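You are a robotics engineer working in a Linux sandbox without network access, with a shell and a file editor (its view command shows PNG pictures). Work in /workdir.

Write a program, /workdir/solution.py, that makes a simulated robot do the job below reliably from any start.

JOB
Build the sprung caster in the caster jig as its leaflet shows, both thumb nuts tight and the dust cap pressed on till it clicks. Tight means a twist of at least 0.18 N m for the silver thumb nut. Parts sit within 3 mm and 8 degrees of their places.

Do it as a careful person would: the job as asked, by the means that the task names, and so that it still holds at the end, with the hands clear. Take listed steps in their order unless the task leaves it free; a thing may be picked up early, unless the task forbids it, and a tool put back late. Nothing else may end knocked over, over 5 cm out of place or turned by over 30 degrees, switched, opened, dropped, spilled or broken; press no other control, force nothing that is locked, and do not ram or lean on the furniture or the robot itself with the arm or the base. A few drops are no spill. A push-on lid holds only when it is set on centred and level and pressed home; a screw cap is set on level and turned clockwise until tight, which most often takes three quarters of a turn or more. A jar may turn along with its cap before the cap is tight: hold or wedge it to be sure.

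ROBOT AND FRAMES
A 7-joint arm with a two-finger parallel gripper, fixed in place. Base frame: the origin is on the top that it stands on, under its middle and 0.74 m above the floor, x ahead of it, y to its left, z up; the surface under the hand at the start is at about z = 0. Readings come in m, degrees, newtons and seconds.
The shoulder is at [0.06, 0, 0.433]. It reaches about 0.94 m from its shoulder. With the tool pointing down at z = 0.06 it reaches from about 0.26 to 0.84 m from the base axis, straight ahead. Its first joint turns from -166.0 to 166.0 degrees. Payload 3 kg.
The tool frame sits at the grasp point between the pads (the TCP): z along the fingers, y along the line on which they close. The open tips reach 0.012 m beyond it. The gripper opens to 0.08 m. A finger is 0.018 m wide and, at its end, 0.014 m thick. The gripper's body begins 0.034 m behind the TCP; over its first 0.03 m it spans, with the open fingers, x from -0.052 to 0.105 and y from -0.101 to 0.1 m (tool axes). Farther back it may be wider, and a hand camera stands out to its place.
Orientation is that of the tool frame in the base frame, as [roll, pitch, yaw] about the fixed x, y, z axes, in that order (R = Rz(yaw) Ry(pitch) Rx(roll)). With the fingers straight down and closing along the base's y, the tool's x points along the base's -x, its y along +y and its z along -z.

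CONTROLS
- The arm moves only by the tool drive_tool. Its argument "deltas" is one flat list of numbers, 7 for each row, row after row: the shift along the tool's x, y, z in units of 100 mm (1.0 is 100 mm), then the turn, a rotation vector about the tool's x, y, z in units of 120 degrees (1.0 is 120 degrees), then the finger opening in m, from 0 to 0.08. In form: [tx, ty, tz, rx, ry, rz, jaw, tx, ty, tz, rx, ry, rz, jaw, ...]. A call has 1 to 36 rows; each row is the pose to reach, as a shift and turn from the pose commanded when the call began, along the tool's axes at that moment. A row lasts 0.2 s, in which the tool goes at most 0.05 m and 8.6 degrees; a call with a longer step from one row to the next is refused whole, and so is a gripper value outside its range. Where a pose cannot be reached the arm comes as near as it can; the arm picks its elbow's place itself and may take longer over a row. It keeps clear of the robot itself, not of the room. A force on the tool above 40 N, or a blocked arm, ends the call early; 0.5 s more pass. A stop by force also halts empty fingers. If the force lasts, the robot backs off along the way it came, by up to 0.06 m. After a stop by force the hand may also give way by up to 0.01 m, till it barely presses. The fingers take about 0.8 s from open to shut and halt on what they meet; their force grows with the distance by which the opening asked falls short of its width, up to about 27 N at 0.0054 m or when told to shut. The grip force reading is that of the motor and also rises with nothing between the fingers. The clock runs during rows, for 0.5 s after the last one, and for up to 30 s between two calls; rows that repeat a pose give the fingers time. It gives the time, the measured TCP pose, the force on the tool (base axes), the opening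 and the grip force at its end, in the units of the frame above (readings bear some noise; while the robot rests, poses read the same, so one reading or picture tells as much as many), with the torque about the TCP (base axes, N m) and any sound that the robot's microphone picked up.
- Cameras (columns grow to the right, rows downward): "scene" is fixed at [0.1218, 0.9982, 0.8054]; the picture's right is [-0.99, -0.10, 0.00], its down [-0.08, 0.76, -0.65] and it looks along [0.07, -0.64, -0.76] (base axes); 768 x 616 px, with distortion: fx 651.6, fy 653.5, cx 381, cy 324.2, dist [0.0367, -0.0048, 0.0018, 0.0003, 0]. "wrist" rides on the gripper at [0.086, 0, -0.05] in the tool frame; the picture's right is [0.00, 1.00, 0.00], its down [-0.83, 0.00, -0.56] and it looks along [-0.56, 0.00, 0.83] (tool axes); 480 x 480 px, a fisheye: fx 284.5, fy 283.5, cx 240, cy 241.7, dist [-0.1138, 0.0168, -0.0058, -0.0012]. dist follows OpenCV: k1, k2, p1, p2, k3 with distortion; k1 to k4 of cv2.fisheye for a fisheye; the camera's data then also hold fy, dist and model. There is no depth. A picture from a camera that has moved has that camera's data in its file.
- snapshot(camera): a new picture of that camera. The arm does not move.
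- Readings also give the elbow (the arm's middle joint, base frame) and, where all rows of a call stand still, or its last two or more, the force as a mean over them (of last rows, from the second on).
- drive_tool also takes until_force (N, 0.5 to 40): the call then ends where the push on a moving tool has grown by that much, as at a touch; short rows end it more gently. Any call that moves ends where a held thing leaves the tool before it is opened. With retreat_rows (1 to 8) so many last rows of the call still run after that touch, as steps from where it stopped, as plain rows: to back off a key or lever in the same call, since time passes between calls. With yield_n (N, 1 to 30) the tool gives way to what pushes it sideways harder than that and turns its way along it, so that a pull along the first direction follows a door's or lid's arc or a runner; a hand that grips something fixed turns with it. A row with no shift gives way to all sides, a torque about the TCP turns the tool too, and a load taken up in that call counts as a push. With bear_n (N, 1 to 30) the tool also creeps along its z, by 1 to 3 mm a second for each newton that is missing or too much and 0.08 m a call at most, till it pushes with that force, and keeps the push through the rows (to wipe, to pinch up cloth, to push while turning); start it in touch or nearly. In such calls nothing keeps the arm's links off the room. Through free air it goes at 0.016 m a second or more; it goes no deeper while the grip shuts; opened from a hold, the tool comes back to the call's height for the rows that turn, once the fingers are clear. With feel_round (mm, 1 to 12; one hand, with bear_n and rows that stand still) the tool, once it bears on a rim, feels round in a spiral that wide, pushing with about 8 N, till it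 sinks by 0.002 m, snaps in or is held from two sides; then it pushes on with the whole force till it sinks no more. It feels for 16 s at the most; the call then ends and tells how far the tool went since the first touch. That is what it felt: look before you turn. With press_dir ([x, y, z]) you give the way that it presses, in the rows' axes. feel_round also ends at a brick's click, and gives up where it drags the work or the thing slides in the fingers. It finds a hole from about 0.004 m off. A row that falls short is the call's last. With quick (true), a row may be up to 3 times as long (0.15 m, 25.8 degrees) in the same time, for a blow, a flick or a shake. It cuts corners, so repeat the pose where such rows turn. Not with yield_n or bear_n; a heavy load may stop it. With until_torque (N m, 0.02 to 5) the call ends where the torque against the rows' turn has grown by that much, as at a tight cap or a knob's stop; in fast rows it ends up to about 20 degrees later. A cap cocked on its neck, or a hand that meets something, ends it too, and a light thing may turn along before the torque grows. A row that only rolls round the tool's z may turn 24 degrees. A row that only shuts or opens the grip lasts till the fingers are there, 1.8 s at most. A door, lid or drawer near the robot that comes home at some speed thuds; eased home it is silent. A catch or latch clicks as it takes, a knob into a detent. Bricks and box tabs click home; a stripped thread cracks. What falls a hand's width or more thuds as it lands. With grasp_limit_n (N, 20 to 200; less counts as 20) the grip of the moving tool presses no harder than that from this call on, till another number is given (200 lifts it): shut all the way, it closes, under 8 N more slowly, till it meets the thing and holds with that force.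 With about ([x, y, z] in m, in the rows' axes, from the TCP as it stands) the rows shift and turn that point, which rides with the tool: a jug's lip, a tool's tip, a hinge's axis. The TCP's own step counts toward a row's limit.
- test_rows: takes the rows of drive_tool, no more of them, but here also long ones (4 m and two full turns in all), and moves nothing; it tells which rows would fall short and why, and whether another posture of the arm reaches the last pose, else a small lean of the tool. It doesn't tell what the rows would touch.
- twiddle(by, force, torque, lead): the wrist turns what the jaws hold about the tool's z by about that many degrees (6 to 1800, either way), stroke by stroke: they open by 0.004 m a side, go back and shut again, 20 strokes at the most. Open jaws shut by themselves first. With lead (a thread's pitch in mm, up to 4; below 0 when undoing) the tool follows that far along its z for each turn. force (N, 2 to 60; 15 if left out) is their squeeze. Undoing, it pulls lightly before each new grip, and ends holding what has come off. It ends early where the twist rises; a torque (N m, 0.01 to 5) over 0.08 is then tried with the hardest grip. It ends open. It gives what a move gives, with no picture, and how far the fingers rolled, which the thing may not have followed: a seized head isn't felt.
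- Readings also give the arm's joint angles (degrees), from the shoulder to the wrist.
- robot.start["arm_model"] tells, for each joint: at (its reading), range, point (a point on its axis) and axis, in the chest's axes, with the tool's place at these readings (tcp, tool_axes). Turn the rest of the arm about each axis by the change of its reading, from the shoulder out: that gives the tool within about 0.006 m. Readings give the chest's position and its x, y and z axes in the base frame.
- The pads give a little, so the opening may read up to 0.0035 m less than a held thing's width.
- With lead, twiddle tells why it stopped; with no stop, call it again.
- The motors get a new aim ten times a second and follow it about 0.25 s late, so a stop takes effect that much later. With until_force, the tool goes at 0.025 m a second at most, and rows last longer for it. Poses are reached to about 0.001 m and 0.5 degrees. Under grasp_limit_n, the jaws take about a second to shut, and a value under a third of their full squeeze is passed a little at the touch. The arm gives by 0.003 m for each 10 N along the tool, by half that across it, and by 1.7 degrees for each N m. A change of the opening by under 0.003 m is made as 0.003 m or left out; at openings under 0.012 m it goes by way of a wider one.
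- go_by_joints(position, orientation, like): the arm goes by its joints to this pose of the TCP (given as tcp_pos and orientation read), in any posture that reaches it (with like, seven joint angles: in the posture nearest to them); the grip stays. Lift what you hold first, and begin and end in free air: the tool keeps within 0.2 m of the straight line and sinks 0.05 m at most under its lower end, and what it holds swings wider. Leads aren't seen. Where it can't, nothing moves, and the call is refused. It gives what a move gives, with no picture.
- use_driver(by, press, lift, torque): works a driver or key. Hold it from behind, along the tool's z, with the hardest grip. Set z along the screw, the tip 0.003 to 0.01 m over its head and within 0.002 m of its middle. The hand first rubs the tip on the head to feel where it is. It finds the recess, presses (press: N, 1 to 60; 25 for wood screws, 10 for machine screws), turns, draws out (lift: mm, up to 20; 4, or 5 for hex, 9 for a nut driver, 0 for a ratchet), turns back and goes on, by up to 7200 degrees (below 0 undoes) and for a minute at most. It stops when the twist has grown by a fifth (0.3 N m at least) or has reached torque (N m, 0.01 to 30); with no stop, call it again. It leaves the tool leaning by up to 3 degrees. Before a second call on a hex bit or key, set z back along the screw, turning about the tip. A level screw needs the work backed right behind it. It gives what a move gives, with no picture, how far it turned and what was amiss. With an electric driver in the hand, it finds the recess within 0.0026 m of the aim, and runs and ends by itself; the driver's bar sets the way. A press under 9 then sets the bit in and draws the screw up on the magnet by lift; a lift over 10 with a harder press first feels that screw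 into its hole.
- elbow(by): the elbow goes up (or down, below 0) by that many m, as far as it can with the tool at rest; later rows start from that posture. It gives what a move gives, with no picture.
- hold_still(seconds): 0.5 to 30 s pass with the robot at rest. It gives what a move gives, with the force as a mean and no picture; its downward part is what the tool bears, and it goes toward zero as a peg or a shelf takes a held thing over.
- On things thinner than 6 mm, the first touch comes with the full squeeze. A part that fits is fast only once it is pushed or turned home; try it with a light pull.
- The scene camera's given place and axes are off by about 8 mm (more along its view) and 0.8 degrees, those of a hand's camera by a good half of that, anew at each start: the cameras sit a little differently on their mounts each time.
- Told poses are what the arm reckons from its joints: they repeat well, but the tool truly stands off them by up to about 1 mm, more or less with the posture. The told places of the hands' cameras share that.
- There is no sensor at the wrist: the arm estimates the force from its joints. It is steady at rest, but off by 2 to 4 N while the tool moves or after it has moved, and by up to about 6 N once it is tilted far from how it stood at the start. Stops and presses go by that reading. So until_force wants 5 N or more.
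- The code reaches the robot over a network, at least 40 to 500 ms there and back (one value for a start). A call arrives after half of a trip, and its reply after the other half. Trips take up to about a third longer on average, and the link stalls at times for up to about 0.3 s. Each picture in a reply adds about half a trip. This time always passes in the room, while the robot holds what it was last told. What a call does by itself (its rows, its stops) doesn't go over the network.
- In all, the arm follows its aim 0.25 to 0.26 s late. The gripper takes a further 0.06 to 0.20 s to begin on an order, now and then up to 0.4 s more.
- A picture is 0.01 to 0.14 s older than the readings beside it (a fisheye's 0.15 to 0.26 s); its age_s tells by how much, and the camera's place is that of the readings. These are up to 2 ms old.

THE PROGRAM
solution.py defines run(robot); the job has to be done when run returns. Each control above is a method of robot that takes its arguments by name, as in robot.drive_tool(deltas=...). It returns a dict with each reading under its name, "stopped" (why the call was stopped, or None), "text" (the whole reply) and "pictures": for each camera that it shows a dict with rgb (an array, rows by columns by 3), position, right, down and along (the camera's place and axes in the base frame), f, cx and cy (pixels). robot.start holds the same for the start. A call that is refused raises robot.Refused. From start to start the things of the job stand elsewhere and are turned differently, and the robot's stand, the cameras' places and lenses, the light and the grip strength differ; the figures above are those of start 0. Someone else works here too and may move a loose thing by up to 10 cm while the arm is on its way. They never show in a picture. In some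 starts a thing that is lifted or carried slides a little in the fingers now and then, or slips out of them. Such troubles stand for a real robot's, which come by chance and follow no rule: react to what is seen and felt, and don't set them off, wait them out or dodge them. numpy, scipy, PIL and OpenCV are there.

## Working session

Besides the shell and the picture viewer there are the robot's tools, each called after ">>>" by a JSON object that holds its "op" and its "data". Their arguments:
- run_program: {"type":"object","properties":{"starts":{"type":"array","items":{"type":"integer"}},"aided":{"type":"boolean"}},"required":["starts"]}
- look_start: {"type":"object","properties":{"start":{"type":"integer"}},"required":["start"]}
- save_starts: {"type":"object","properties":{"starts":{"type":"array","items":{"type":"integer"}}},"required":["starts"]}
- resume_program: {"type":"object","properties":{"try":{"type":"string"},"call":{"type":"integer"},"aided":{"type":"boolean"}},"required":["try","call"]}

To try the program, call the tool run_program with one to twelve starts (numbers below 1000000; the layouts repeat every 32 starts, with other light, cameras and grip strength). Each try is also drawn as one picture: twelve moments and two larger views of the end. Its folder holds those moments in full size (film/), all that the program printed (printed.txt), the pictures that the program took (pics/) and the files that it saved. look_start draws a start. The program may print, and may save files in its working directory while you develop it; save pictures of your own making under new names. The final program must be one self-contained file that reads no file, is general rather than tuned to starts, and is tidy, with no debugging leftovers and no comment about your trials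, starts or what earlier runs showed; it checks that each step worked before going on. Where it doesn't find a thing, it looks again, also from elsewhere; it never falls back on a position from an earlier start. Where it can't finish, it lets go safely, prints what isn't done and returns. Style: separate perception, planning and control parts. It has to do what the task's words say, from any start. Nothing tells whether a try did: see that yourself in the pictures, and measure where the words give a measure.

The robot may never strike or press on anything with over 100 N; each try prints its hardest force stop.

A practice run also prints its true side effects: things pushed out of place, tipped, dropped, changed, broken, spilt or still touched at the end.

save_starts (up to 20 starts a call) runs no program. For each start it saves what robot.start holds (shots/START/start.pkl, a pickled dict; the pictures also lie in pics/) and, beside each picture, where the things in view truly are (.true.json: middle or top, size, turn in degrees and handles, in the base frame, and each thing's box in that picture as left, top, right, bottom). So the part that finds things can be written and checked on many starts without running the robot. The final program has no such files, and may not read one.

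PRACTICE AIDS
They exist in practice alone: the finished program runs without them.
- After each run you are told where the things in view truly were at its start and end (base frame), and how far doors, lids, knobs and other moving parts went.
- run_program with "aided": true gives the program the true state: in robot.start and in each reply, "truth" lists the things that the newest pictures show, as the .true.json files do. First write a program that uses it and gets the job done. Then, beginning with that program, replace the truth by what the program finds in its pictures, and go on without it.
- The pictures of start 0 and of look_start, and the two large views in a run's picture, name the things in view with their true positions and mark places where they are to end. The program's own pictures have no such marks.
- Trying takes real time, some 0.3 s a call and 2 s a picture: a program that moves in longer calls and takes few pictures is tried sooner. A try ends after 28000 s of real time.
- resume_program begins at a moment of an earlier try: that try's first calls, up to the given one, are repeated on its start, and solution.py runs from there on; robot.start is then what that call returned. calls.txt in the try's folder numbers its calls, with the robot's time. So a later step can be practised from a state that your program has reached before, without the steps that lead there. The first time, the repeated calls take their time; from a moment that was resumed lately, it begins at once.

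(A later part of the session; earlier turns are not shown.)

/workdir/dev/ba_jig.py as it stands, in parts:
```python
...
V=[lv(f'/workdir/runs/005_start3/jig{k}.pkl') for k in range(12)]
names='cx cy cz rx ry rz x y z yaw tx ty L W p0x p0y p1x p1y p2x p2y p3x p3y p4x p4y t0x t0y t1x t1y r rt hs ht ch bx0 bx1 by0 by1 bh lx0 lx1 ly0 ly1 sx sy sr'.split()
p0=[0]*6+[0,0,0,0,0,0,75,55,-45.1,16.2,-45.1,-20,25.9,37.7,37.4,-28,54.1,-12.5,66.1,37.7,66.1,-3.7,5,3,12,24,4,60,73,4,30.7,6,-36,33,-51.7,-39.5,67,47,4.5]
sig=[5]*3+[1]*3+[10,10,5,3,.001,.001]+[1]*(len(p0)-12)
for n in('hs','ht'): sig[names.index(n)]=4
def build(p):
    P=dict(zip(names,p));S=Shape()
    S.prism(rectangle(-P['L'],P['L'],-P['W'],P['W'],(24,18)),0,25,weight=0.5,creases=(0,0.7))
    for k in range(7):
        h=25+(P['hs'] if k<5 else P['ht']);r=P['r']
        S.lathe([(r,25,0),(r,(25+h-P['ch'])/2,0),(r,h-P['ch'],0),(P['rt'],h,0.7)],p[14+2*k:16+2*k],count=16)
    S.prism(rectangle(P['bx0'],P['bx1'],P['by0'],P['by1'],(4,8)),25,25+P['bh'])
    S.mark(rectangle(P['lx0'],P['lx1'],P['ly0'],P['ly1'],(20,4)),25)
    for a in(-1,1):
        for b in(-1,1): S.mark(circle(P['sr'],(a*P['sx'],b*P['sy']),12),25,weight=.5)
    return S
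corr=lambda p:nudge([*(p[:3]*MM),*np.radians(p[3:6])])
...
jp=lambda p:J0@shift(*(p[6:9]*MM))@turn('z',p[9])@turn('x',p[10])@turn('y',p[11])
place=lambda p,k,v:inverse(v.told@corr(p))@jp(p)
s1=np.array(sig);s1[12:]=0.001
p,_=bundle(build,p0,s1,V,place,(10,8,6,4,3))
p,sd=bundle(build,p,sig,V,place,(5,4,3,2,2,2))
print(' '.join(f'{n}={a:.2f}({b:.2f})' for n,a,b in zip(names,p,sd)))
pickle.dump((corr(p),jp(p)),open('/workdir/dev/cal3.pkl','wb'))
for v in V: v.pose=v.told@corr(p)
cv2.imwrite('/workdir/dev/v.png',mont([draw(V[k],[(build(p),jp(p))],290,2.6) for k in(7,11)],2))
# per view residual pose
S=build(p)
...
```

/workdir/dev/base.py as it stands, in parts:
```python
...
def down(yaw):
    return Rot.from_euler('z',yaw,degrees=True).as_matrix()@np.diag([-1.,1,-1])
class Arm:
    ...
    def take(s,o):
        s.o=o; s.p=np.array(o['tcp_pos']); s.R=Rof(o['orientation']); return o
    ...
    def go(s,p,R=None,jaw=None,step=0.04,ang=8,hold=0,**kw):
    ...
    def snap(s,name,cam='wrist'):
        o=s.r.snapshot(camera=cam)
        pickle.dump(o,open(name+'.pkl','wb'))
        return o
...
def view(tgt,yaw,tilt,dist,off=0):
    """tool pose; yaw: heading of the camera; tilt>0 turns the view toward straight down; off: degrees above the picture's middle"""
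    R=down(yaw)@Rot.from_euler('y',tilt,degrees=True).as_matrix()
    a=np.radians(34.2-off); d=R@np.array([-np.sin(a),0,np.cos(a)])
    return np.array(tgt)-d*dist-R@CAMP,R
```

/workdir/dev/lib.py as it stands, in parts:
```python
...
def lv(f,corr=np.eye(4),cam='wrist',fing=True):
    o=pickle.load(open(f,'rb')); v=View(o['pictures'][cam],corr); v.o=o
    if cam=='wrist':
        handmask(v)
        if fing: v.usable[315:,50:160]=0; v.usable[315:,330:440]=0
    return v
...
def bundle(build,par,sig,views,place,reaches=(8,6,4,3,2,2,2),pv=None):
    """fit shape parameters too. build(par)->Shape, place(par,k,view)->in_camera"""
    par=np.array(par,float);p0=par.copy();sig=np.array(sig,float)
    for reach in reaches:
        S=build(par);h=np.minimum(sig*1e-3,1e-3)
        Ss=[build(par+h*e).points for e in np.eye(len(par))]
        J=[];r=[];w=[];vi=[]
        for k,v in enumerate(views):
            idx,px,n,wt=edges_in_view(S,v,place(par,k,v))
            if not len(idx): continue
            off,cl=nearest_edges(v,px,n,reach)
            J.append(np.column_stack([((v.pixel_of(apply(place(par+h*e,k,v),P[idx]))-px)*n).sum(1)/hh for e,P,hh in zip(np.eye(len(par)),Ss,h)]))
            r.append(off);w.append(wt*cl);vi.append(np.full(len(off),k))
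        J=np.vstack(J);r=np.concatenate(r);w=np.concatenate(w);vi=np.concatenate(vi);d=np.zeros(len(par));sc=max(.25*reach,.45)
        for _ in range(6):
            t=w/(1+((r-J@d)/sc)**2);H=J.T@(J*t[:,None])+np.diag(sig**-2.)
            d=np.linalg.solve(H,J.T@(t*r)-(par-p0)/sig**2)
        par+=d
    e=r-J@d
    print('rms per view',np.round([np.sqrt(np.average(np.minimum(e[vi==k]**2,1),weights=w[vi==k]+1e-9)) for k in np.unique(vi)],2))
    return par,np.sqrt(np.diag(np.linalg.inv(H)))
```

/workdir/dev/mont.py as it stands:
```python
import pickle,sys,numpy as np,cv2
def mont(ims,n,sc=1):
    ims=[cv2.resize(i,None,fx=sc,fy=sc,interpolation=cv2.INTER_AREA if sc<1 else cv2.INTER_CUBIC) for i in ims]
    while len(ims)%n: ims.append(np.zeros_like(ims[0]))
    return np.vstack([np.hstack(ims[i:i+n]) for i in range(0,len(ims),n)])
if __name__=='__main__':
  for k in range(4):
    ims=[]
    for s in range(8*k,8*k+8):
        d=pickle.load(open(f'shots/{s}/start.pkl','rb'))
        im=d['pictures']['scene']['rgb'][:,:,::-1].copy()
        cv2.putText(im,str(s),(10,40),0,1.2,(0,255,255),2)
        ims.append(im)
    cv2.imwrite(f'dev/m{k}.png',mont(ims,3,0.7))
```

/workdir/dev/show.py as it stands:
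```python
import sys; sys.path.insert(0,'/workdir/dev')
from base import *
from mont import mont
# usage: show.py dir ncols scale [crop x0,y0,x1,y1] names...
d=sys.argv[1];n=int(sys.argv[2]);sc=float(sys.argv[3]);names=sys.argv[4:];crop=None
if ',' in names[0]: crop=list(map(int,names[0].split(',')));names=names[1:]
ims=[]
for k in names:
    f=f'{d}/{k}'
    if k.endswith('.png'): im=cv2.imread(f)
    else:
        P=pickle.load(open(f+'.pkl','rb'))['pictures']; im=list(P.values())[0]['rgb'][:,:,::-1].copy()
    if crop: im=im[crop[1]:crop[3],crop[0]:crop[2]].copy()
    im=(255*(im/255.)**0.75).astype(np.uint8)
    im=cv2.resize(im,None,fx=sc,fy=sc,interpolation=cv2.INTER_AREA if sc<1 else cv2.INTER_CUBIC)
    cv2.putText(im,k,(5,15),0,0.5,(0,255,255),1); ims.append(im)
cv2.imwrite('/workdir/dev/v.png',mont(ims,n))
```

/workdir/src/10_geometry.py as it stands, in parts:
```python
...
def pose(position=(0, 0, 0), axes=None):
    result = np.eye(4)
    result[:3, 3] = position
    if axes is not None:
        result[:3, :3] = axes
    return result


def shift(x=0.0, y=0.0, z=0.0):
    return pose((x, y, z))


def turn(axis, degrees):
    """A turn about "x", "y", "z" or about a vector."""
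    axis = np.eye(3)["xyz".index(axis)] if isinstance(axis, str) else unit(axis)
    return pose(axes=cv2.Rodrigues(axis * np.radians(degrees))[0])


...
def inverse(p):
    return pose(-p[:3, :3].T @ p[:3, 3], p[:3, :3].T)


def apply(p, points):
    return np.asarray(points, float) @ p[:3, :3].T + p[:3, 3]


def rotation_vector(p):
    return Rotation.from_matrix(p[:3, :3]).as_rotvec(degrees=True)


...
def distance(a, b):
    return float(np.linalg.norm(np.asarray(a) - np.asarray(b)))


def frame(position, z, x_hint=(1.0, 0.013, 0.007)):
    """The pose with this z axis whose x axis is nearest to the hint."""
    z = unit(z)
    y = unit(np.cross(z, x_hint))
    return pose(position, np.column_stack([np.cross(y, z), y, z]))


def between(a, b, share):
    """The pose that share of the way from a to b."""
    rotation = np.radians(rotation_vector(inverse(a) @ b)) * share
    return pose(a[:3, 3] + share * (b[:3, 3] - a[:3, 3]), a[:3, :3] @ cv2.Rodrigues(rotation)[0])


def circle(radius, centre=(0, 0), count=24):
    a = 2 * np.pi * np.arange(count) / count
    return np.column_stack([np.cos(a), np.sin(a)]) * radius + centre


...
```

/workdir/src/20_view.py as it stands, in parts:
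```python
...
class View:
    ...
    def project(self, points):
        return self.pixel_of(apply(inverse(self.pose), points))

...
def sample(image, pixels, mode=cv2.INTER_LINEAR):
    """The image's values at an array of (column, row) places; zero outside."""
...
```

View /workdir/dev/v.png

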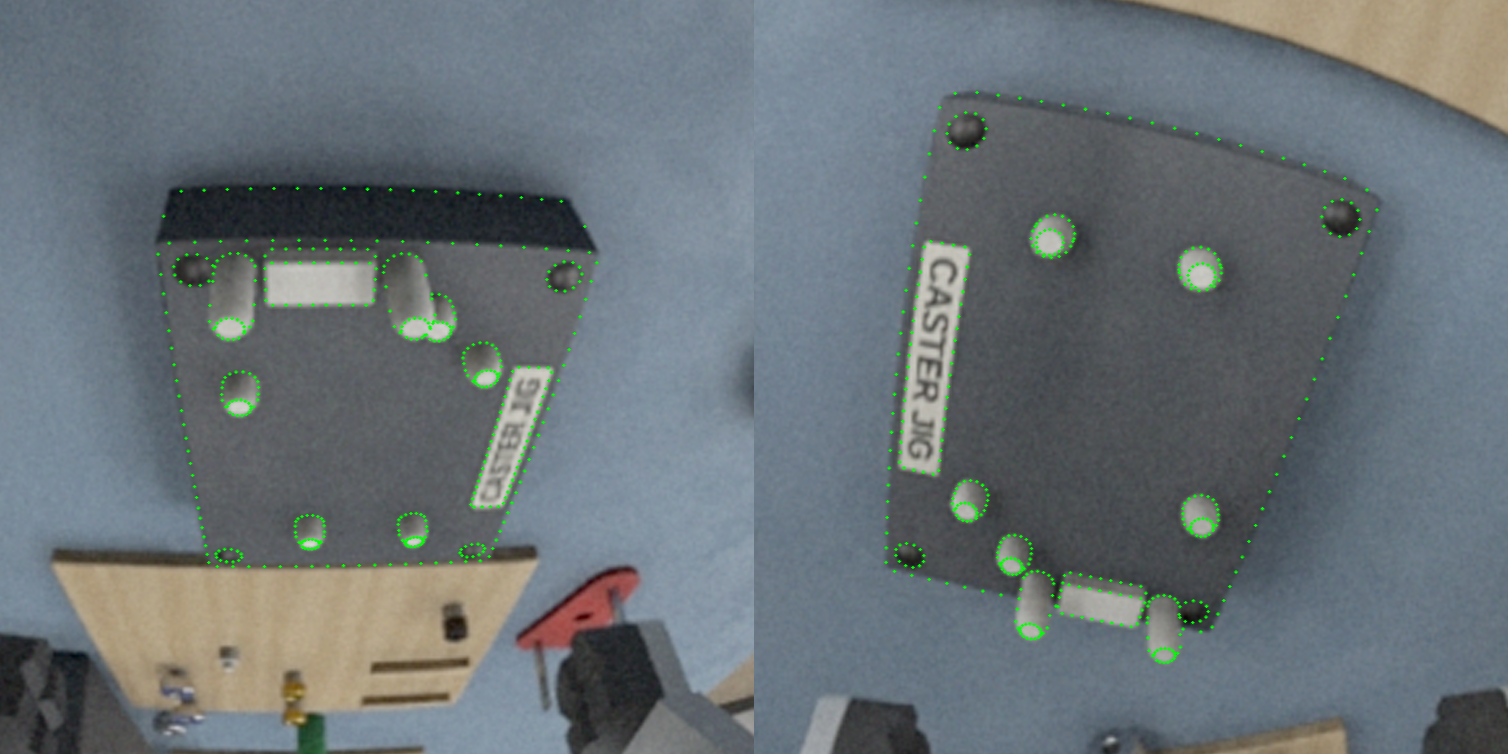

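```bash
cd /workdir/dev; python3 - <<'E'
s=open('ba_jig.py').read()
s=s.replace("sx sy sr'","sx sy sr bot fx fy ux uy k1'").replace("67,47,4.5]","67,47,4.5,0,0,0,0,0,0]").replace("for n in('hs','ht')","for n in('hs','ht','bot','fx','fy','ux','uy','k1')").replace(",0,25,weight=0.5",",P['bot'],25,weight=0.5")
s=s.replace("place=lambda p,k,v:inverse(v.told@corr(p))@jp(p)","""F=V[0].focal.copy();C=V[0].centre.copy();D=V[0].dist.copy()
def place(p,k,v):
    v.focal=F+p[-5:-3];v.centre=C+p[-3:-1];v.dist=D+[p[-1]*.01,0,0,0]
    return inverse(v.told@corr(p))@jp(p)""").replace("pickle.dump","#").replace("cv2.imwrite","#").replace("(5,4,3,2,2,2)","(5,4,3,2,2,2,2,2,2)")
s=s.replace("J.append","J.append")
exec(s.split('# per view')[0])
E
cd /workdir; cat > solution.py <<'E'
import sys; sys.path.insert(0,'/workdir/dev')
from base import *
def run(robot):
    a=Arm(robot)
    def pr(o,t=''): print(t,o['clock'],o['tcp_pos'],o['orientation'],o['wrist_force'],o['moment'],o['gripper_width'],o['stopped'])
    for n,(x,y,z) in dict(jig=(0.51,0.11,0.027),table=(0.40,0.12,0.0),board=(0.64,0.2,0.01),table2=(0.62,0.0,0.0)).items():
        a.go([a.p[0],a.p[1],0.15]);pr(a.go([x,y,0.15],down(0),jaw=0.0),n)
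        pr(a.go([x,y,z+0.02]))
        o=a.go([x,y,z+0.005],step=0.002,until_force=6);pr(o,'touch')
        if n=='jig': print(o['text'])
        pr(robot.hold_still(seconds=0.5))
        for k in range(4):
            o=a.take(robot.drive_tool(deltas=[0,0,-0.005,0,0,0,0]*2));pr(o,'up.5')
    a.go([a.p[0],a.p[1],0.15])
    for d in ([0,0],[0,0],[.002,0],[.002,0],[.002,0],[.002,0],[-.002,0],[-.002,0],[-.002,0],[0,.002],[0,.002],[0,.002],[0,-.005],[0,.005],[.01,0],[-.01,0]):
        o=a.take(robot.drive_tool(deltas=[d[0],d[1],0,0,0,0,0]));pr(o,str(d))
    print(robot.test_rows(deltas=[-4,0,0,0,0,0,0.08]))
E
```

```text
rms per view [0.71 0.66 0.67 0.64 0.63 0.77 0.68 0.72 0.68 0.66 0.64 0.67]
rms per view [0.42 0.39 0.45 0.43 0.47 0.47 0.4  0.44 0.37 0.36 0.37 0.38]
cx=-2.39(0.17) cy=-0.25(0.20) cz=-4.50(0.61) rx=0.13(0.24) ry=0.53(0.16) rz=0.69(0.06) x=0.26(0.05) y=-0.47(0.05) z=2.60(0.10) yaw=-0.19(0.07) tx=-0.00(0.00) ty=0.00(0.00) L=75.80(0.11) W=55.67(0.08) p0x=-44.45(0.11) p0y=16.96(0.09) p1x=-44.43(0.11) p1y=-19.81(0.10) p2x=26.68(0.09) p2y=37.68(0.09) p3x=37.97(0.10) p3y=-29.02(0.09) p4x=54.69(0.11) p4y=-13.19(0.09) t0x=67.23(0.12) t0y=37.18(0.09) t1x=67.27(0.11) t1y=-4.12(0.08) r=5.10(0.03) rt=3.31(0.04) hs=8.94(0.13) ht=22.14(0.16) ch=3.82(0.19) bx0=60.30(0.11) bx1=73.30(0.12) by0=3.57(0.10) by1=29.64(0.11) bh=5.65(0.15) lx0=-36.63(0.12) lx1=33.64(0.11) ly0=-52.44(0.09) ly1=-40.01(0.08) sx=67.30(0.11) sy=47.39(0.09) sr=5.18(0.05) bot=-2.59(0.41) fx=0.60(0.87) fy=0.54(0.93) ux=0.70(0.83) uy=-0.63(1.18) k1=-0.27(0.28)
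```

>>> {"op": "run_program", "data": {"starts": [3]}}

```text
start 3: the program ran to its end; ended at 75 s after 54 calls; force stops 1, the hardest at 40 N; side effects: none; picture: runs/006_start3/film.png
truly, at the start (base frame, m): studded fork leg middle [0.537, 0.357, 0.032], turned 29.0 degrees; plain fork leg middle [0.309, -0.114, 0.021], turned -106.0 degrees; gold axle spacer middle [0.734, 0.311, 0.022], turned -135.0 degrees; blue-sealed bearing middle [0.783, 0.262, 0.022], turned -135.0 degrees; gold axle spacer middle [0.695, 0.273, 0.022], turned -135.0 degrees; blue-sealed bearing middle [0.744, 0.223, 0.022], turned -135.0 degrees; black crush tube middle [0.577, 0.268, 0.023], turned -135.0 degrees; yellow urethane wheel middle [0.368, 0.249, 0.015], turned -67.0 degrees; green bumper middle [0.77, 0.367, 0.02], turned 3.0 degrees; fork crown middle [0.376, -0.13, 0.03], turned 95.0 degrees; stem barrel middle [0.463, -0.102, 0.026], turned -119.0 degrees; silver thumb nut middle [0.845, 0.291, 0.008], turned -98.0 degrees; silver thumb nut middle [0.414, -0.041, 0.013], turned -12.0 degrees; black dust cap middle [0.446, -0.159, 0.026], turned 79.0 degrees; narrow caster kitting board middle [0.375, -0.133, 0.012], turned -106.0 degrees; caster leaflet middle [0.747, -0.182, 0.133], turned -133.0 degrees
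truly, at the end (base frame, m): studded fork leg middle [0.537, 0.357, 0.032], turned 29.0 degrees; plain fork leg middle [0.309, -0.114, 0.021], turned -106.0 degrees; gold axle spacer middle [0.734, 0.311, 0.022], turned -135.0 degrees; blue-sealed bearing middle [0.783, 0.262, 0.022], turned -135.0 degrees; gold axle spacer middle [0.695, 0.273, 0.022], turned -135.0 degrees; blue-sealed bearing middle [0.744, 0.223, 0.022], turned -135.0 degrees; black crush tube middle [0.577, 0.268, 0.023], turned -135.0 degrees; yellow urethane wheel middle [0.368, 0.249, 0.015], turned -67.0 degrees; green bumper middle [0.77, 0.367, 0.02], turned 3.0 degrees; fork crown middle [0.376, -0.13, 0.03], turned 95.0 degrees; stem barrel middle [0.463, -0.102, 0.026], turned -119.0 degrees; silver thumb nut middle [0.845, 0.291, 0.008], turned -98.0 degrees; silver thumb nut middle [0.414, -0.041, 0.013], turned -12.0 degrees; black dust cap middle [0.446, -0.159, 0.026], turned 79.0 degrees; caster leaflet middle [0.747, -0.182, 0.133], turned -133.0 degrees; wide caster kitting board middle [0.677, 0.255, 0.012], turned -135.0 degrees
, 0.0003, 0.012] [-179.9, -0.1, -180.0] [0.9, 0.7, 0.1] [-0.13, 0.19, -0.11] 0.0 None
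up.5 52.7 [0.6196, 0.0003, 0.0132] [-179.9, -0.1, -180.0] [0.4, -0.2, -0.6] [-0.05, 0.11, -0.06] 0.0 None
up.5 54.0 [0.6196, 0.0003, 0.0132] [-179.9, -0.1, -180.0] [0.4, -0.2, -0.7] [-0.06, 0.11, -0.07] 0.0 None
up.5 55.3 [0.6197, 0.0003, 0.014] [-179.9, -0.1, -180.0] [-0.3, 0.8, -1.0] [-0.16, -0.01, -0.07] 0.0 None
[0, 0] 58.1 [0.6194, 0.0004, 0.1503] [-179.9, -0.1, -180.0] [1.2, 0.2, -1.1] [-0.13, 0.09, -0.06] 0.0 None
[0, 0] 59.2 [0.6194, 0.0004, 0.1503] [-179.9, -0.1, -180.0] [1.1, 0.0, -1.1] [-0.11, 0.07, -0.06] 0.0 None
[0.002, 0] 60.3 [0.6194, 0.0004, 0.1503] [-179.9, -0.1, -180.0] [1.1, 0.1, -1.2] [-0.12, 0.07, -0.06] 0.0 None
[0.002, 0] 61.4 [0.6194, 0.0004, 0.1503] [-179.9, -0.1, -180.0] [1.2, 0.2, -1.4] [-0.13, 0.1, -0.06] 0.0 None
[0.002, 0] 62.4 [0.6194, 0.0004, 0.1503] [-179.9, -0.1, -180.0] [1.2, -0.1, -1.1] [-0.11, 0.09, -0.06] 0.0 None
[0.002, 0] 63.5 [0.6194, 0.0004, 0.1503] [-179.9, -0.1, -180.0] [1.1, 0.1, -1.2] [-0.12, 0.07, -0.06] 0.0 None
[-0.002, 0] 64.6 [0.6194, 0.0004, 0.1503] [-179.9, -0.1, -180.0] [1.2, 0.0, -1.1] [-0.11, 0.09, -0.06] 0.0 None
[-0.002, 0] 65.7 [0.6194, 0.0004, 0.1503] [-179.9, -0.1, -180.0] [1.3, 0.0, -1.2] [-0.12, 0.09, -0.07] 0.0 None
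[-0.002, 0] 66.8 [0.6194, 0.0004, 0.1503] [-179.9, -0.1, -180.0] [1.2, 0.0, -1.1] [-0.11, 0.09, -0.06] 0.0 None
[0, 0.002] 67.8 [0.6194, 0.0004, 0.1503] [-179.9, -0.1, -180.0] [1.4, 0.1, -1.3] [-0.12, 0.1, -0.07] 0.0 None
[0, 0.002] 69.0 [0.6194, 0.0004, 0.1503] [-179.9, -0.1, -180.0] [1.2, -0.1, -1.3] [-0.1, 0.08, -0.06] 0.0 None
[0, 0.002] 70.1 [0.6194, 0.0004, 0.1503] [-179.9, -0.1, -180.0] [1.2, 0.0, -1.2] [-0.12, 0.08, -0.06] 0.0 None
[0, -0.005] 71.2 [0.6194, 0.0004, 0.1503] [-179.9, -0.1, -180.0] [1.3, -0.1, -1.1] [-0.1, 0.1, -0.06] 0.0 None
[0, 0.005] 72.2 [0.6194, 0.0004, 0.1503] [-179.9, -0.1, -180.0] [1.2, 0.1, -1.1] [-0.11, 0.09, -0.05] 0.0 None
[0.01, 0] 73.3 [0.6184, 0.0004, 0.1502] [-179.9, -0.1, -180.0] [2.0, -0.5, -1.5] [-0.05, 0.16, -0.04] 0.0 None
[-0.01, 0] 74.4 [0.6193, 0.0003, 0.1502] [-179.9, -0.1, -180.0] [1.9, -1.6, -1.6] [0.04, 0.17, -0.04] 0.0 None
{'stopped': None, 'text': 'would fall short: row 1 (row 1: the arm is stretched; short by 0.157 m and 0.0 degrees; no clear posture reaches the last pose from here)', 'would fall short': 'row 1 (row 1: the arm is stretched; short by 0.157 m and 0.0 degrees; no clear posture reaches the last pose from here)', 'pictures': {}}
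```

```bash
cd /workdir; head -c 3000 $(ls -d runs/* | tail -1)/printed.txt
```

```text
jig 3.9 [0.5094, 0.1107, 0.1499] [-179.8, -0.1, 179.8] [2.0, -0.7, -2.0] [-0.08, 0.26, -0.13] 0.0 None
 5.4 [0.5108, 0.11, 0.0477] [180.0, 0.0, 179.9] [3.4, -1.2, -1.0] [-0.06, 0.33, 0.02] 0.0 None
stopped stopped in row 6: the force on the tool passed its limit at 40 N (the readings are from after the stop); the commanded pose is now the measured one
touch 7.3 [0.5095, 0.1091, 0.0407] [180.0, 0.1, 179.9] [0.4, -3.0, 0.0] [0.24, -0.04, 0.03] 0.0 stopped in row 6: the force on the tool passed its limit at 40 N (the readings are from after the stop); the commanded pose is now the measured one
clock: 7.3
tcp_pos: [0.5095, 0.1091, 0.0407]
orientation: [180.0, 0.1, 179.9]
wrist_force: [0.4, -3.0, 0.0]
moment: [0.24, -0.04, 0.03]
gripper_width: 0.0
gripper_force: 0.2
joint angles: [15.0, 39.4, -0.5, 136.4, 4.4, 4.1, 10.4]
elbow: [0.3162, 0.0679, 0.6249]
joints allow a turn about the tool's z of: [150.0, -270.0]
chest position: [0.0, 0.0001, 0.4329]
chest axes: [[1.0, 0.0, 0.0001], [0.0, 1.0, 0.0], [-0.0001, 0.0, 1.0]]
stops so far: 1, the hardest at 40 N
stopped in row 6: the force on the tool passed its limit at 40 N (the readings are from after the stop); the commanded pose is now the measured one
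 8.7 [0.5101, 0.1092, 0.0404] [180.0, 0.1, 179.9] [0.2, -2.9, -1.0] [0.22, -0.04, 0.02] 0.0 None
up.5 10.0 [0.5101, 0.1092, 0.0404] [180.0, 0.1, 179.9] [0.4, -2.8, -1.0] [0.22, -0.01, 0.02] 0.0 None
up.5 11.3 [0.5098, 0.1092, 0.0412] [180.0, 0.1, 179.9] [1.2, -1.1, -1.4] [0.05, 0.03, 0.03] 0.0 None
up.5 12.6 [0.5097, 0.1092, 0.0412] [180.0, 0.1, 179.9] [1.0, -1.2, -1.5] [0.07, 0.01, 0.02] 0.0 None
up.5 13.9 [0.5098, 0.1093, 0.0423] [180.0, 0.1, 179.9] [1.2, -2.4, -0.8] [0.17, 0.04, -0.01] 0.0 None
table 16.9 [0.4004, 0.1199, 0.1507] [180.0, 0.3, 179.9] [2.5, -1.1, -1.4] [0.04, 0.2, 0.0] 0.0 None
 18.6 [0.3993, 0.1198, 0.0199] [179.9, -0.3, 179.9] [-0.1, 0.0, -1.6] [0.01, -0.03, -0.14] 0.0 None
stopped stopped in row 6: the force on the tool changed by as much as was asked; the commanded pose now lies on the row's line, as far along as the tool got
touch 20.7 [0.3999, 0.1204, 0.0122] [179.9, -0.2, 179.9] [1.2, -0.9, -1.1] [0.0, 0.0, 0.02] 0.0 stopped in row 6: the force on the tool changed by as much as was asked; the commanded pose now lies on the row's line, as far along as the tool got
 22.1 [0.3999, 0.1204, 0.0122] [179.9, -0.3, 179.9] [1.2, -0.5, -1.3] [-0.03, 0.0, 0.02] 0.0 None
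up.5 23.3 [0.3987, 0.1205, 0.0122] [179.9, -0.3, 179.9] [0.9, -0.6, -1.1] [-0.03, 0.0, 0.04] 0.0 None
up.5 24.6 [0.3988, 0.1203, 0.0134] [179.9, -0.3, 179.9] [-0.6, -0.8, -0.9] [-0.04, -0.15, 0.0] 0.0 None
up.5 25.9 [0.3989, 0.1204, 0.0134] [179.9, -0.3, 179.9] [-0.6, -0.8, -0.9] [-0.05, -0.15, 0.0] 0.0 None
up.5 27.2 [0.3987, 0.1205, 0.0142] [179.9, -0.3, 179.9] [-0.4, -0.2, -0.8] [-0.11, -0.12, 0.01] 0.0 None
board 31.2 [0.6406, 0.2005, 0.1494] [-179.7, -0.3, 179.9] [1.1, -1.1, -0.7] [-0.06, 0.05, -0.17] 0.0 None
 32.6 [0.6413, 0.2004, 0.0306] [-179.8, -0.1, 179.9] [1.8, 0.9,
```

```bash
cd /workdir
cat > solution.py <<'E'
import sys; sys.path.insert(0,'/workdir/dev')
from lib import *
def run(robot):
    rd=lambda o:pose(o['tcp_pos'],Rotation.from_euler('xyz',o['orientation'],degrees=True).as_matrix())
    st={'C':rd(robot.start)}
    def path(P,tag='',**kw):
        rows=[]
        for q in P:
            d=inverse(st['C'])@q; rows+=[*(d[:3,3]*10),*(rotation_vector(d)/120),0.03]
        o=robot.drive_tool(deltas=[float(x) for x in rows],**kw); st['C']=P[-1]; st['M']=rd(o); st['o']=o
        return o
    def line(T,step=0.04,hold=0):
        n=int(max(1,np.ceil(distance(T[:3,3],st['C'][:3,3])/step),np.ceil(np.linalg.norm(rotation_vector(inverse(st['C'])@T))/8)))
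        return [between(st['C'],T,(k+1)/n) for k in range(n)]+[T]*hold
    def rep(T,tag): print(f"{tag:8s}",np.round((st['M'][:3,3]-T[:3,3])*1000,1),np.round(rotation_vector(st['M']@inverse(T)),1),end=' |')
    rng=np.random.default_rng(0)
    D=pose(axes=np.diag([-1,1,-1]))
    for k in range(12):
        T=pose([0.52+rng.uniform(-.1,.1),0.1+rng.uniform(-.1,.1),0.11])@turn('z',rng.uniform(-60,60))@D
        path(line(shift(z=.05)@T));path(line(T,0.02));rep(T,'arrive')
        if k<3:
            path([T]*8);rep(T,'hold')
            for j in range(3): path([shift(z=-0.002*(j+1)*(i+1)/5)@T for i in range(5)]);rep(st['C'],'sink')
        elif k<6:
            for j in range(4):
                e=T[:3,3]-st['M'][:3,3]; path([pose(e)@st['C']]*2);rep(T,'corr')
        elif k<9:
            for j in range(3):
                path([pose(0.003*(1-i/8)*np.array([np.cos(i*2.2),np.sin(i*2.2),0]))@T for i in range(9)]);rep(T,'dither')
        else:
            for j in range(8):
                path([shift(0.0004*(j+1))@T]);rep(T,'')
        print()
E
```

```text
(no output)
```

>>> {"op": "run_program", "data": {"starts": [3]}}

```text
start 3: the program ran to its end; ended at 138 s after 81 calls; force stops 0; side effects: none; picture: runs/007_start3/film.png
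truly, at the start (base frame, m): studded fork leg middle [0.537, 0.357, 0.032], turned 29.0 degrees; plain fork leg middle [0.309, -0.114, 0.021], turned -106.0 degrees; gold axle spacer middle [0.734, 0.311, 0.022], turned -135.0 degrees; blue-sealed bearing middle [0.783, 0.262, 0.022], turned -135.0 degrees; gold axle spacer middle [0.695, 0.273, 0.022], turned -135.0 degrees; blue-sealed bearing middle [0.744, 0.223, 0.022], turned -135.0 degrees; black crush tube middle [0.577, 0.268, 0.023], turned -135.0 degrees; yellow urethane wheel middle [0.368, 0.249, 0.015], turned -67.0 degrees; green bumper middle [0.77, 0.367, 0.02], turned 3.0 degrees; fork crown middle [0.376, -0.13, 0.03], turned 95.0 degrees; stem barrel middle [0.463, -0.102, 0.026], turned -119.0 degrees; silver thumb nut middle [0.845, 0.291, 0.008], turned -98.0 degrees; silver thumb nut middle [0.414, -0.041, 0.013], turned -12.0 degrees; black dust cap middle [0.446, -0.159, 0.026], turned 79.0 degrees; narrow caster kitting board middle [0.375, -0.133, 0.012], turned -106.0 degrees; caster leaflet middle [0.747, -0.182, 0.133], turned -133.0 degrees
truly, at the end (base frame, m): studded fork leg middle [0.537, 0.357, 0.032], turned 29.0 degrees; plain fork leg middle [0.309, -0.114, 0.021], turned -106.0 degrees; gold axle spacer middle [0.734, 0.311, 0.022], turned -135.0 degrees; blue-sealed bearing middle [0.783, 0.262, 0.022], turned -135.0 degrees; gold axle spacer middle [0.695, 0.273, 0.022], turned -135.0 degrees; blue-sealed bearing middle [0.744, 0.223, 0.022], turned -135.0 degrees; black crush tube middle [0.577, 0.268, 0.023], turned -135.0 degrees; yellow urethane wheel middle [0.368, 0.249, 0.015], turned -67.0 degrees; green bumper middle [0.77, 0.367, 0.02], turned 3.0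 degrees; fork crown middle [0.376, -0.13, 0.03], turned 95.0 degrees; stem barrel middle [0.463, -0.102, 0.026], turned -119.0 degrees; silver thumb nut middle [0.845, 0.291, 0.008], turned -98.0 degrees; silver thumb nut middle [0.414, -0.041, 0.013], turned -12.0 degrees; black dust cap middle [0.446, -0.159, 0.026], turned 79.0 degrees; wide caster kitting board middle [0.677, 0.255, 0.012], turned -135.0 degrees; narrow caster kitting board middle [0.375, -0.133, 0.012], turned -106.0 degrees
ve   [ 0.2 -0.1  0.2] [-0.   0.3  0.1] |hold     [-0.1  0.   0.3] [-0.   0.2  0.1] |sink     [-0.1 -0.2  0.1] [-0.   0.2  0.1] |sink     [-0.   0.1  0.1] [-0.   0.2  0.1] |sink     [ 0.1 -0.1 -0.3] [-0.   0.3  0.1] |
arrive   [-0.4  0.1 -0.3] [-0.   0.2 -0.1] |corr     [-0.5 -0.2 -0.2] [-0.   0.2 -0.1] |corr     [ 0.7 -0.6  0.7] [-0.   0.2 -0.1] |corr     [-0.1  0.7  0. ] [-0.   0.2 -0.1] |corr     [-0.2 -0.1 -0.3] [-0.   0.2 -0.1] |
arrive   [-0.2 -0.3 -0.4] [-0.1 -0.  -0.1] |corr     [-0.2 -0.4 -0.1] [-0.1 -0.2 -0.1] |corr     [0.  0.7 1. ] [-0.1 -0.2 -0.1] |corr     [-0.3 -0.1 -0.4] [-0.  -0.1 -0.1] |corr     [-0.2 -0.1 -0.3] [-0.  -0.1 -0.1] |
arrive   [-0.6  0.2 -0.2] [0.2 0.2 0.1] |corr     [ 0.4 -0.1  0.1] [0.2 0.1 0.1] |corr     [ 0.4 -0.1  0.1] [0.2 0.1 0.1] |corr     [-0.6  0.2  0. ] [0.2 0.1 0.1] |corr     [ 0.3 -0.1  0. ] [0.2 0.1 0.1] |
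arrive   [-0.   0.2  0.4] [ 0.  -0.   0.1] |dither   [-0.5  0.3  0.4] [-0.1 -0.1  0.2] |dither   [-0.1  0.3  0.1] [ 0.  -0.   0.2] |dither   [ 0.1  0.2 -0.1] [ 0.  -0.   0.2] |
arrive   [-0.3 -0.  -0.3] [-0.3  0.2  0. ] |dither   [-0.8  0.1 -0.2] [-0.3  0.1  0. ] |dither   [-0.1  0.2 -0.5] [-0.3  0.1  0. ] |dither   [-0.3  0.6  0. ] [-0.3  0.1  0. ] |
arrive   [-0.2  0.5 -0.5] [-0.2 -0.1  0. ] |dither   [-0.6  0.5 -0.4] [-0.2 -0.1  0. ] |dither   [-0.7  0.5 -0.6] [-0.2 -0.1  0. ] |dither   [0.2 0.4 0.2] [-0.2 -0.1  0. ] |
arrive   [ 0.3  0.1 -0.2] [0.  0.2 0.2] |         [ 0.   0.1 -0.1] [0.1 0.1 0.2] |         [ 0.   0.1 -0.1] [0.1 0.1 0.2] |         [ 1.1 -0.2 -0.1] [0.  0.2 0.1] |         [ 1.1 -0.2  0. ] [0.1 0.1 0.2] |         [ 1.7  0.4 -0.2] [0.  0.2 0.2] |         [1.9 0.2 0. ] [0.1 0.1 0.2] |         [1.9 0.2 0. ] [0.1 0.1 0.2] |         [ 2.7 -0.2  0.1] [0.  0.2 0.1] |
arrive   [-0.2  0.4  0.1] [-0.  0. -0.] |         [0.8 0.2 0.1] [-0.  0. -0.] |         [0.7 0.2 0.1] [ 0.  -0.  -0.1] |         [0.7 0.2 0.1] [ 0. -0. -0.] |         [ 1.5 -0.2  0.1] [-0.   0.  -0.1] |         [ 1.5 -0.1  0.1] [-0.   0.  -0.1] |         [2.5 0.3 0.1] [-0.  0. -0.] |         [2.6 0.2 0.3] [-0.  0. -0.] |         [3.3 0.  0. ] [-0.   0.  -0.1] |
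arrive   [ 0.   0.5 -0.4] [-0.  -0.1 -0.1] |         [0.9 0.4 0. ] [-0.1 -0.2 -0.1] |         [0.9 0.4 0. ] [-0.1 -0.2 -0.1] |         [0.9 0.4 0. ] [-0.1 -0.2 -0.1] |         [ 2.   0.1 -0.1] [-0.1 -0.2 -0.1] |         [2.1 0.2 0. ] [-0.1 -0.2 -0.1] |         [ 2.8  0.5 -0.2] [-0.  -0.1 -0.1] |         [2.9 0.4 0. ] [-0.1 -0.2 -0.1] |         [ 3.7  0.3 -0.2] [-0.1 -0.2 -0.1] |
```

```bash
cd /workdir; head -c 1500 $(ls -d runs/* | tail -1)/printed.txt
```

```text
arrive   [ 0.4 -0.1  0.1] [-0.2 -0.1  0.3] |hold     [-0.3  0.2  0. ] [-0.2 -0.1  0.3] |sink     [-0.4  0.  -0.1] [-0.2 -0.1  0.3] |sink     [-0.7  0.1 -0.3] [-0.2 -0.1  0.3] |sink     [ 0.2 -0.3 -0.1] [-0.2 -0.1  0.3] |
arrive   [-0.6 -0.2  0.1] [ 0.  -0.1  0.2] |hold     [-0.6 -0.2  0. ] [ 0.  -0.1  0.2] |sink     [-0.7 -0.2  0. ] [ 0.  -0.1  0.2] |sink     [-0.6 -0.2  0. ] [ 0.  -0.1  0.2] |sink     [-0.2 -0.1  0.5] [ 0.  -0.1  0.2] |
arrive   [ 0.2 -0.1  0.2] [-0.   0.3  0.1] |hold     [-0.1  0.   0.3] [-0.   0.2  0.1] |sink     [-0.1 -0.2  0.1] [-0.   0.2  0.1] |sink     [-0.   0.1  0.1] [-0.   0.2  0.1] |sink     [ 0.1 -0.1 -0.3] [-0.   0.3  0.1] |
arrive   [-0.4  0.1 -0.3] [-0.   0.2 -0.1] |corr     [-0.5 -0.2 -0.2] [-0.   0.2 -0.1] |corr     [ 0.7 -0.6  0.7] [-0.   0.2 -0.1] |corr     [-0.1  0.7  0. ] [-0.   0.2 -0.1] |corr     [-0.2 -0.1 -0.3] [-0.   0.2 -0.1] |
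arrive   [-0.2 -0.3 -0.4] [-0.1 -0.  -0.1] |corr     [-0.2 -0.4 -0.1] [-0.1 -0.2 -0.1] |corr     [0.  0.7 1. ] [-0.1 -0.2 -0.1] |corr     [-0.3 -0.1 -0.4] [-0.  -0.1 -0.1] |corr     [-0.2 -0.1 -0.3] [-0.  -0.1 -0.1] |
arrive   [-0.6  0.2 -0.2] [0.2 0.2 0.1] |corr     [ 0.4 -0.1  0.1] [0.2 0.1 0.1] |corr     [ 0.4 -0.1  0.1] [0.2 0.1 0.1] |corr     [-0.6  0.2  0. ] [0.2 0.1 0.1] |corr     [ 0.3 -0.1  0. ] [0.2 0.1 0.1] |
arrive   [-0.   0.2  0.4] [ 0.  -0.   0.1] |dither   [-0.5  0.3  0.4] [-0.1 -0.1  0.2] |dither   [-0.1  0.3  0.1] [ 0.  -0.   0.2] |dither   [ 0.1  0.2 -0.1] [ 0.  -0.   0.2] |
arrive   [-0.3 
```

```bash
cd /workdir
cd dev; cat > rect.py <<'E'
from lib import *
CORR,JIG=pickle.load(open('/workdir/dev/cal3.pkl','rb'))
def rect(v,P,w,h,res=0.2,grid=10):
    X,Y=np.meshgrid((np.arange(w)-w/2)*res*MM,-(np.arange(h)-h/2)*res*MM)
    im=sample(v.rgb,v.project(apply(P,np.stack([X,Y,0*X],-1))),cv2.INTER_CUBIC)[:,:,::-1]
    im=(255*(im/255.)**0.7).astype(np.uint8).copy();g=int(grid/res)
    for x in range(w//2%g,w,g):
        for y in range(h//2%g,h,g): cv2.circle(im,(x,y),2 if (x==w//2 or y==h//2) else 1,(0,255,0),-1)
    return im
L=lambda n:lv(f'/workdir/runs/005_start3/{n}.pkl',CORR)
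if __name__=='__main__':
    ims=[rect(L('leg0'),pose([0.537,0.357,0.006])@turn('z',29),600,400),rect(L('plain0'),pose([0.309,-0.114,0.024])@turn('z',-106),600,400),
    rect(L('crown0'),pose([0.376,-0.13,0.05])@turn('z',-106),600,400),rect(L('barrel0'),pose([0.455,-0.13,0.026])@turn('z',-106),600,400)]
    f=[cv2.resize((255*(L(f'fing{k}').rgb[300:420,x:x+180,::-1]/255.)**.6).astype(np.uint8),(600,400),interpolation=cv2.INTER_CUBIC) for k,x in((3,150),(0,30))]
    cv2.imwrite('v.png',mont(ims+f,2))
E
python3 rect.py
```

```text
(no output)
```

View /workdir/dev/v.png

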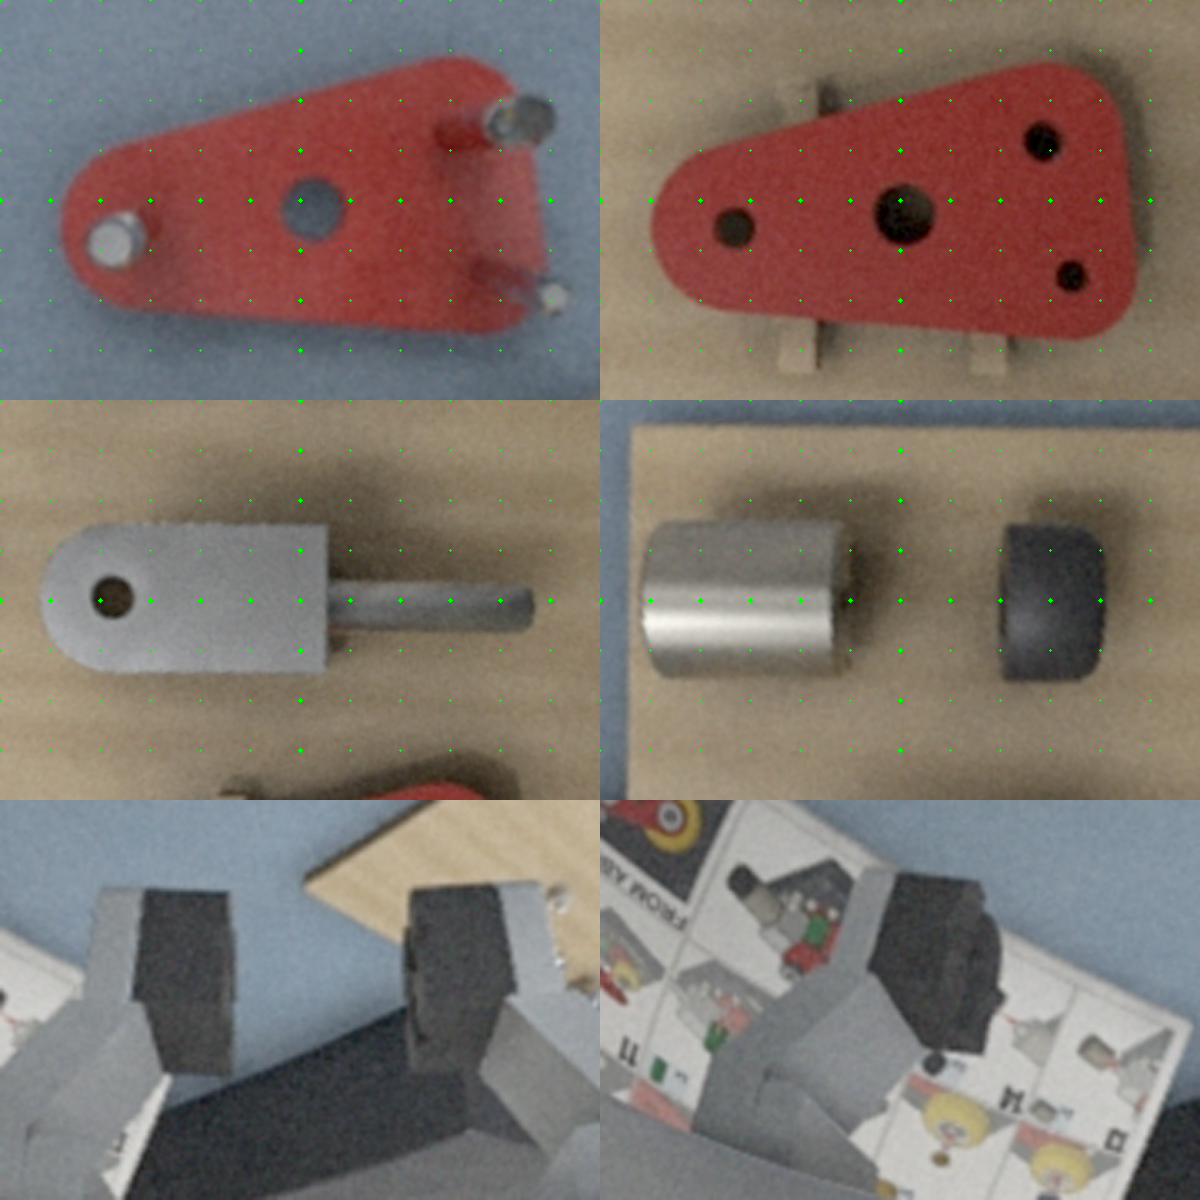

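```bash
cd /workdir; cat > solution.py <<'E'
import sys; sys.path.insert(0,'/workdir/dev')
from base import *
def run(robot):
    a=Arm(robot)
    def shot(n,tgt,yaw,tilt,dist,off=0):
        p,R=view(tgt,yaw,tilt,dist,off)
        a.go([a.p[0],a.p[1],max(a.p[2],0.15)]); a.go([p[0],p[1],max(p[2],0.15)],R)
        o=a.go(p,R,hold=2); a.snap(n); print(n,a.p)
    A=[0.510,0.338,0.05];P=[0.558,0.381,0.05]
    shot('stud0',A,120,-10,0.10,-15)
    shot('stud1',A,-60,-20,0.10,-15)
    shot('stud2',P,-60,-20,0.10,-15)
    shot('stud3',[0.566,0.367,0.05],30,-20,0.10,-15)
    shot('bump0',[0.77,0.367,0.03],20,-25,0.12,-10)
    shot('bump1',[0.77,0.367,0.03],-30,0,0.12,0)
    shot('nutb0',[0.845,0.291,0.01],-20,-20,0.2,-5)
    shot('ring0',[0.695,0.273,0.022],0,-15,0.12,-10)
    shot('ring1',[0.744,0.223,0.022],30,-15,0.12,-10)
    shot('ring2',[0.577,0.268,0.022],0,-15,0.12,-10)
    shot('wheel3',[0.368,0.249,0.02],0,-20,0.15,-5)
    shot('cap0',[0.446,-0.159,0.026],-80,-10,0.14,-5)
    shot('cap1',[0.446,-0.159,0.026],-16,0,0.125,0)
    shot('stem0',[0.364,-0.172,0.03],-16,0,0.125,0)
    shot('nut3',[0.414,-0.041,0.013],-16,10,0.12,0)
    shot('nut4',[0.414,-0.041,0.013],-106,0,0.13,0)
    shot('cap2',[0.446,-0.159,0.026],70,0,0.14,-5)
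E
```

```text
(no output)
```

>>> {"op": "run_program", "data": {"starts": [3]}}

```text
start 3: the program ran to its end; ended at 77 s after 68 calls; force stops 0; side effects: none; picture: runs/008_start3/film.png
truly, at the start (base frame, m): studded fork leg middle [0.537, 0.357, 0.032], turned 29.0 degrees; plain fork leg middle [0.309, -0.114, 0.021], turned -106.0 degrees; gold axle spacer middle [0.734, 0.311, 0.022], turned -135.0 degrees; blue-sealed bearing middle [0.783, 0.262, 0.022], turned -135.0 degrees; gold axle spacer middle [0.695, 0.273, 0.022], turned -135.0 degrees; blue-sealed bearing middle [0.744, 0.223, 0.022], turned -135.0 degrees; black crush tube middle [0.577, 0.268, 0.023], turned -135.0 degrees; yellow urethane wheel middle [0.368, 0.249, 0.015], turned -67.0 degrees; green bumper middle [0.77, 0.367, 0.02], turned 3.0 degrees; fork crown middle [0.376, -0.13, 0.03], turned 95.0 degrees; stem barrel middle [0.463, -0.102, 0.026], turned -119.0 degrees; silver thumb nut middle [0.845, 0.291, 0.008], turned -98.0 degrees; silver thumb nut middle [0.414, -0.041, 0.013], turned -12.0 degrees; black dust cap middle [0.446, -0.159, 0.026], turned 79.0 degrees; narrow caster kitting board middle [0.375, -0.133, 0.012], turned -106.0 degrees; caster leaflet middle [0.747, -0.182, 0.133], turned -133.0 degrees
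truly, at the end (base frame, m): studded fork leg middle [0.537, 0.357, 0.032], turned 29.0 degrees; plain fork leg middle [0.309, -0.114, 0.021], turned -106.0 degrees; gold axle spacer middle [0.734, 0.311, 0.022], turned -135.0 degrees; blue-sealed bearing middle [0.783, 0.262, 0.022], turned -135.0 degrees; gold axle spacer middle [0.695, 0.273, 0.022], turned -135.0 degrees; blue-sealed bearing middle [0.744, 0.223, 0.022], turned -135.0 degrees; black crush tube middle [0.577, 0.268, 0.023], turned -135.0 degrees; yellow urethane wheel middle [0.368, 0.249, 0.015], turned -67.0 degrees; green bumper middle [0.77, 0.367, 0.02], turned 3.0 degrees; fork crown middle [0.376, -0.13, 0.03], turned 95.0 degrees; stem barrel middle [0.463, -0.102, 0.026], turned -119.0 degrees; silver thumb nut middle [0.845, 0.291, 0.008], turned -98.0 degrees; silver thumb nut middle [0.414, -0.041, 0.013], turned -12.0 degrees; black dust cap middle [0.446, -0.159, 0.026], turned 79.0 degrees; narrow caster kitting board middle [0.375, -0.133, 0.012], turned -106.0 degrees; caster leaflet middle [0.747, -0.182, 0.133], turned -133.0 degrees
stud0 [0.5064 0.3443 0.0674]
stud1 [0.5112 0.3342 0.1509]
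stud2 [0.5174 0.3385 0.1482]
stud3 [0.5173 0.3384 0.1504]
bump0 [0.5173 0.3384 0.1504]
bump1 [0.5173 0.3384 0.1504]
nutb0 [0.5173 0.3384 0.1504]
ring0 [0.5173 0.3384 0.1504]
ring1 [0.5173 0.3384 0.1504]
ring2 [0.5173 0.3384 0.1504]
wheel3 [0.515  0.3379 0.1504]
cap0 [0.4901 0.1647 0.1472]
cap1 [0.4899 0.1647 0.1494]
stem0 [0.4899 0.1647 0.1505]
nut3 [0.4899 0.1647 0.1505]
nut4 [ 0.4109 -0.0538  0.0699]
cap2 [ 0.4111 -0.0548  0.1497]
```

```bash
cd /workdir/dev; python3 - <<'E'
from rect import *
A=[0.510,0.338,0.045];P=[0.558,0.381,0.045]
T=dict(stud0=A,stud1=A,stud2=P,stud3=[0.566,0.367,0.045],bump0=[0.77,0.367,0.02],ring0=[0.695,0.273,0.022],ring1=[0.744,0.223,0.022],ring2=[0.577,0.268,0.022],wheel3=[0.368,0.249,0.015],cap0=[0.446,-0.159,0.026],cap1=[0.446,-0.159,0.026],stem0=[0.364,-0.172,0.03],nut3=[0.414,-0.041,0.013],nut4=[0.414,-0.041,0.013],cap2=[0.446,-0.159,0.026])
ims=[]
for n,t in T.items():
    v=lv(f'/workdir/runs/008_start3/{n}.pkl',CORR)
    F=frame(t,v.eye-t,np.cross(UP,v.eye-t))
    s=0.2 if n in('wheel3',) else 0.17 if n[:4] in('stud','bump') else 0.12
    ims.append(rect(v,F,320,380,s,grid=1000))
cv2.imwrite('v.png',mont(ims,5))
E
```

```text
(no output)
```

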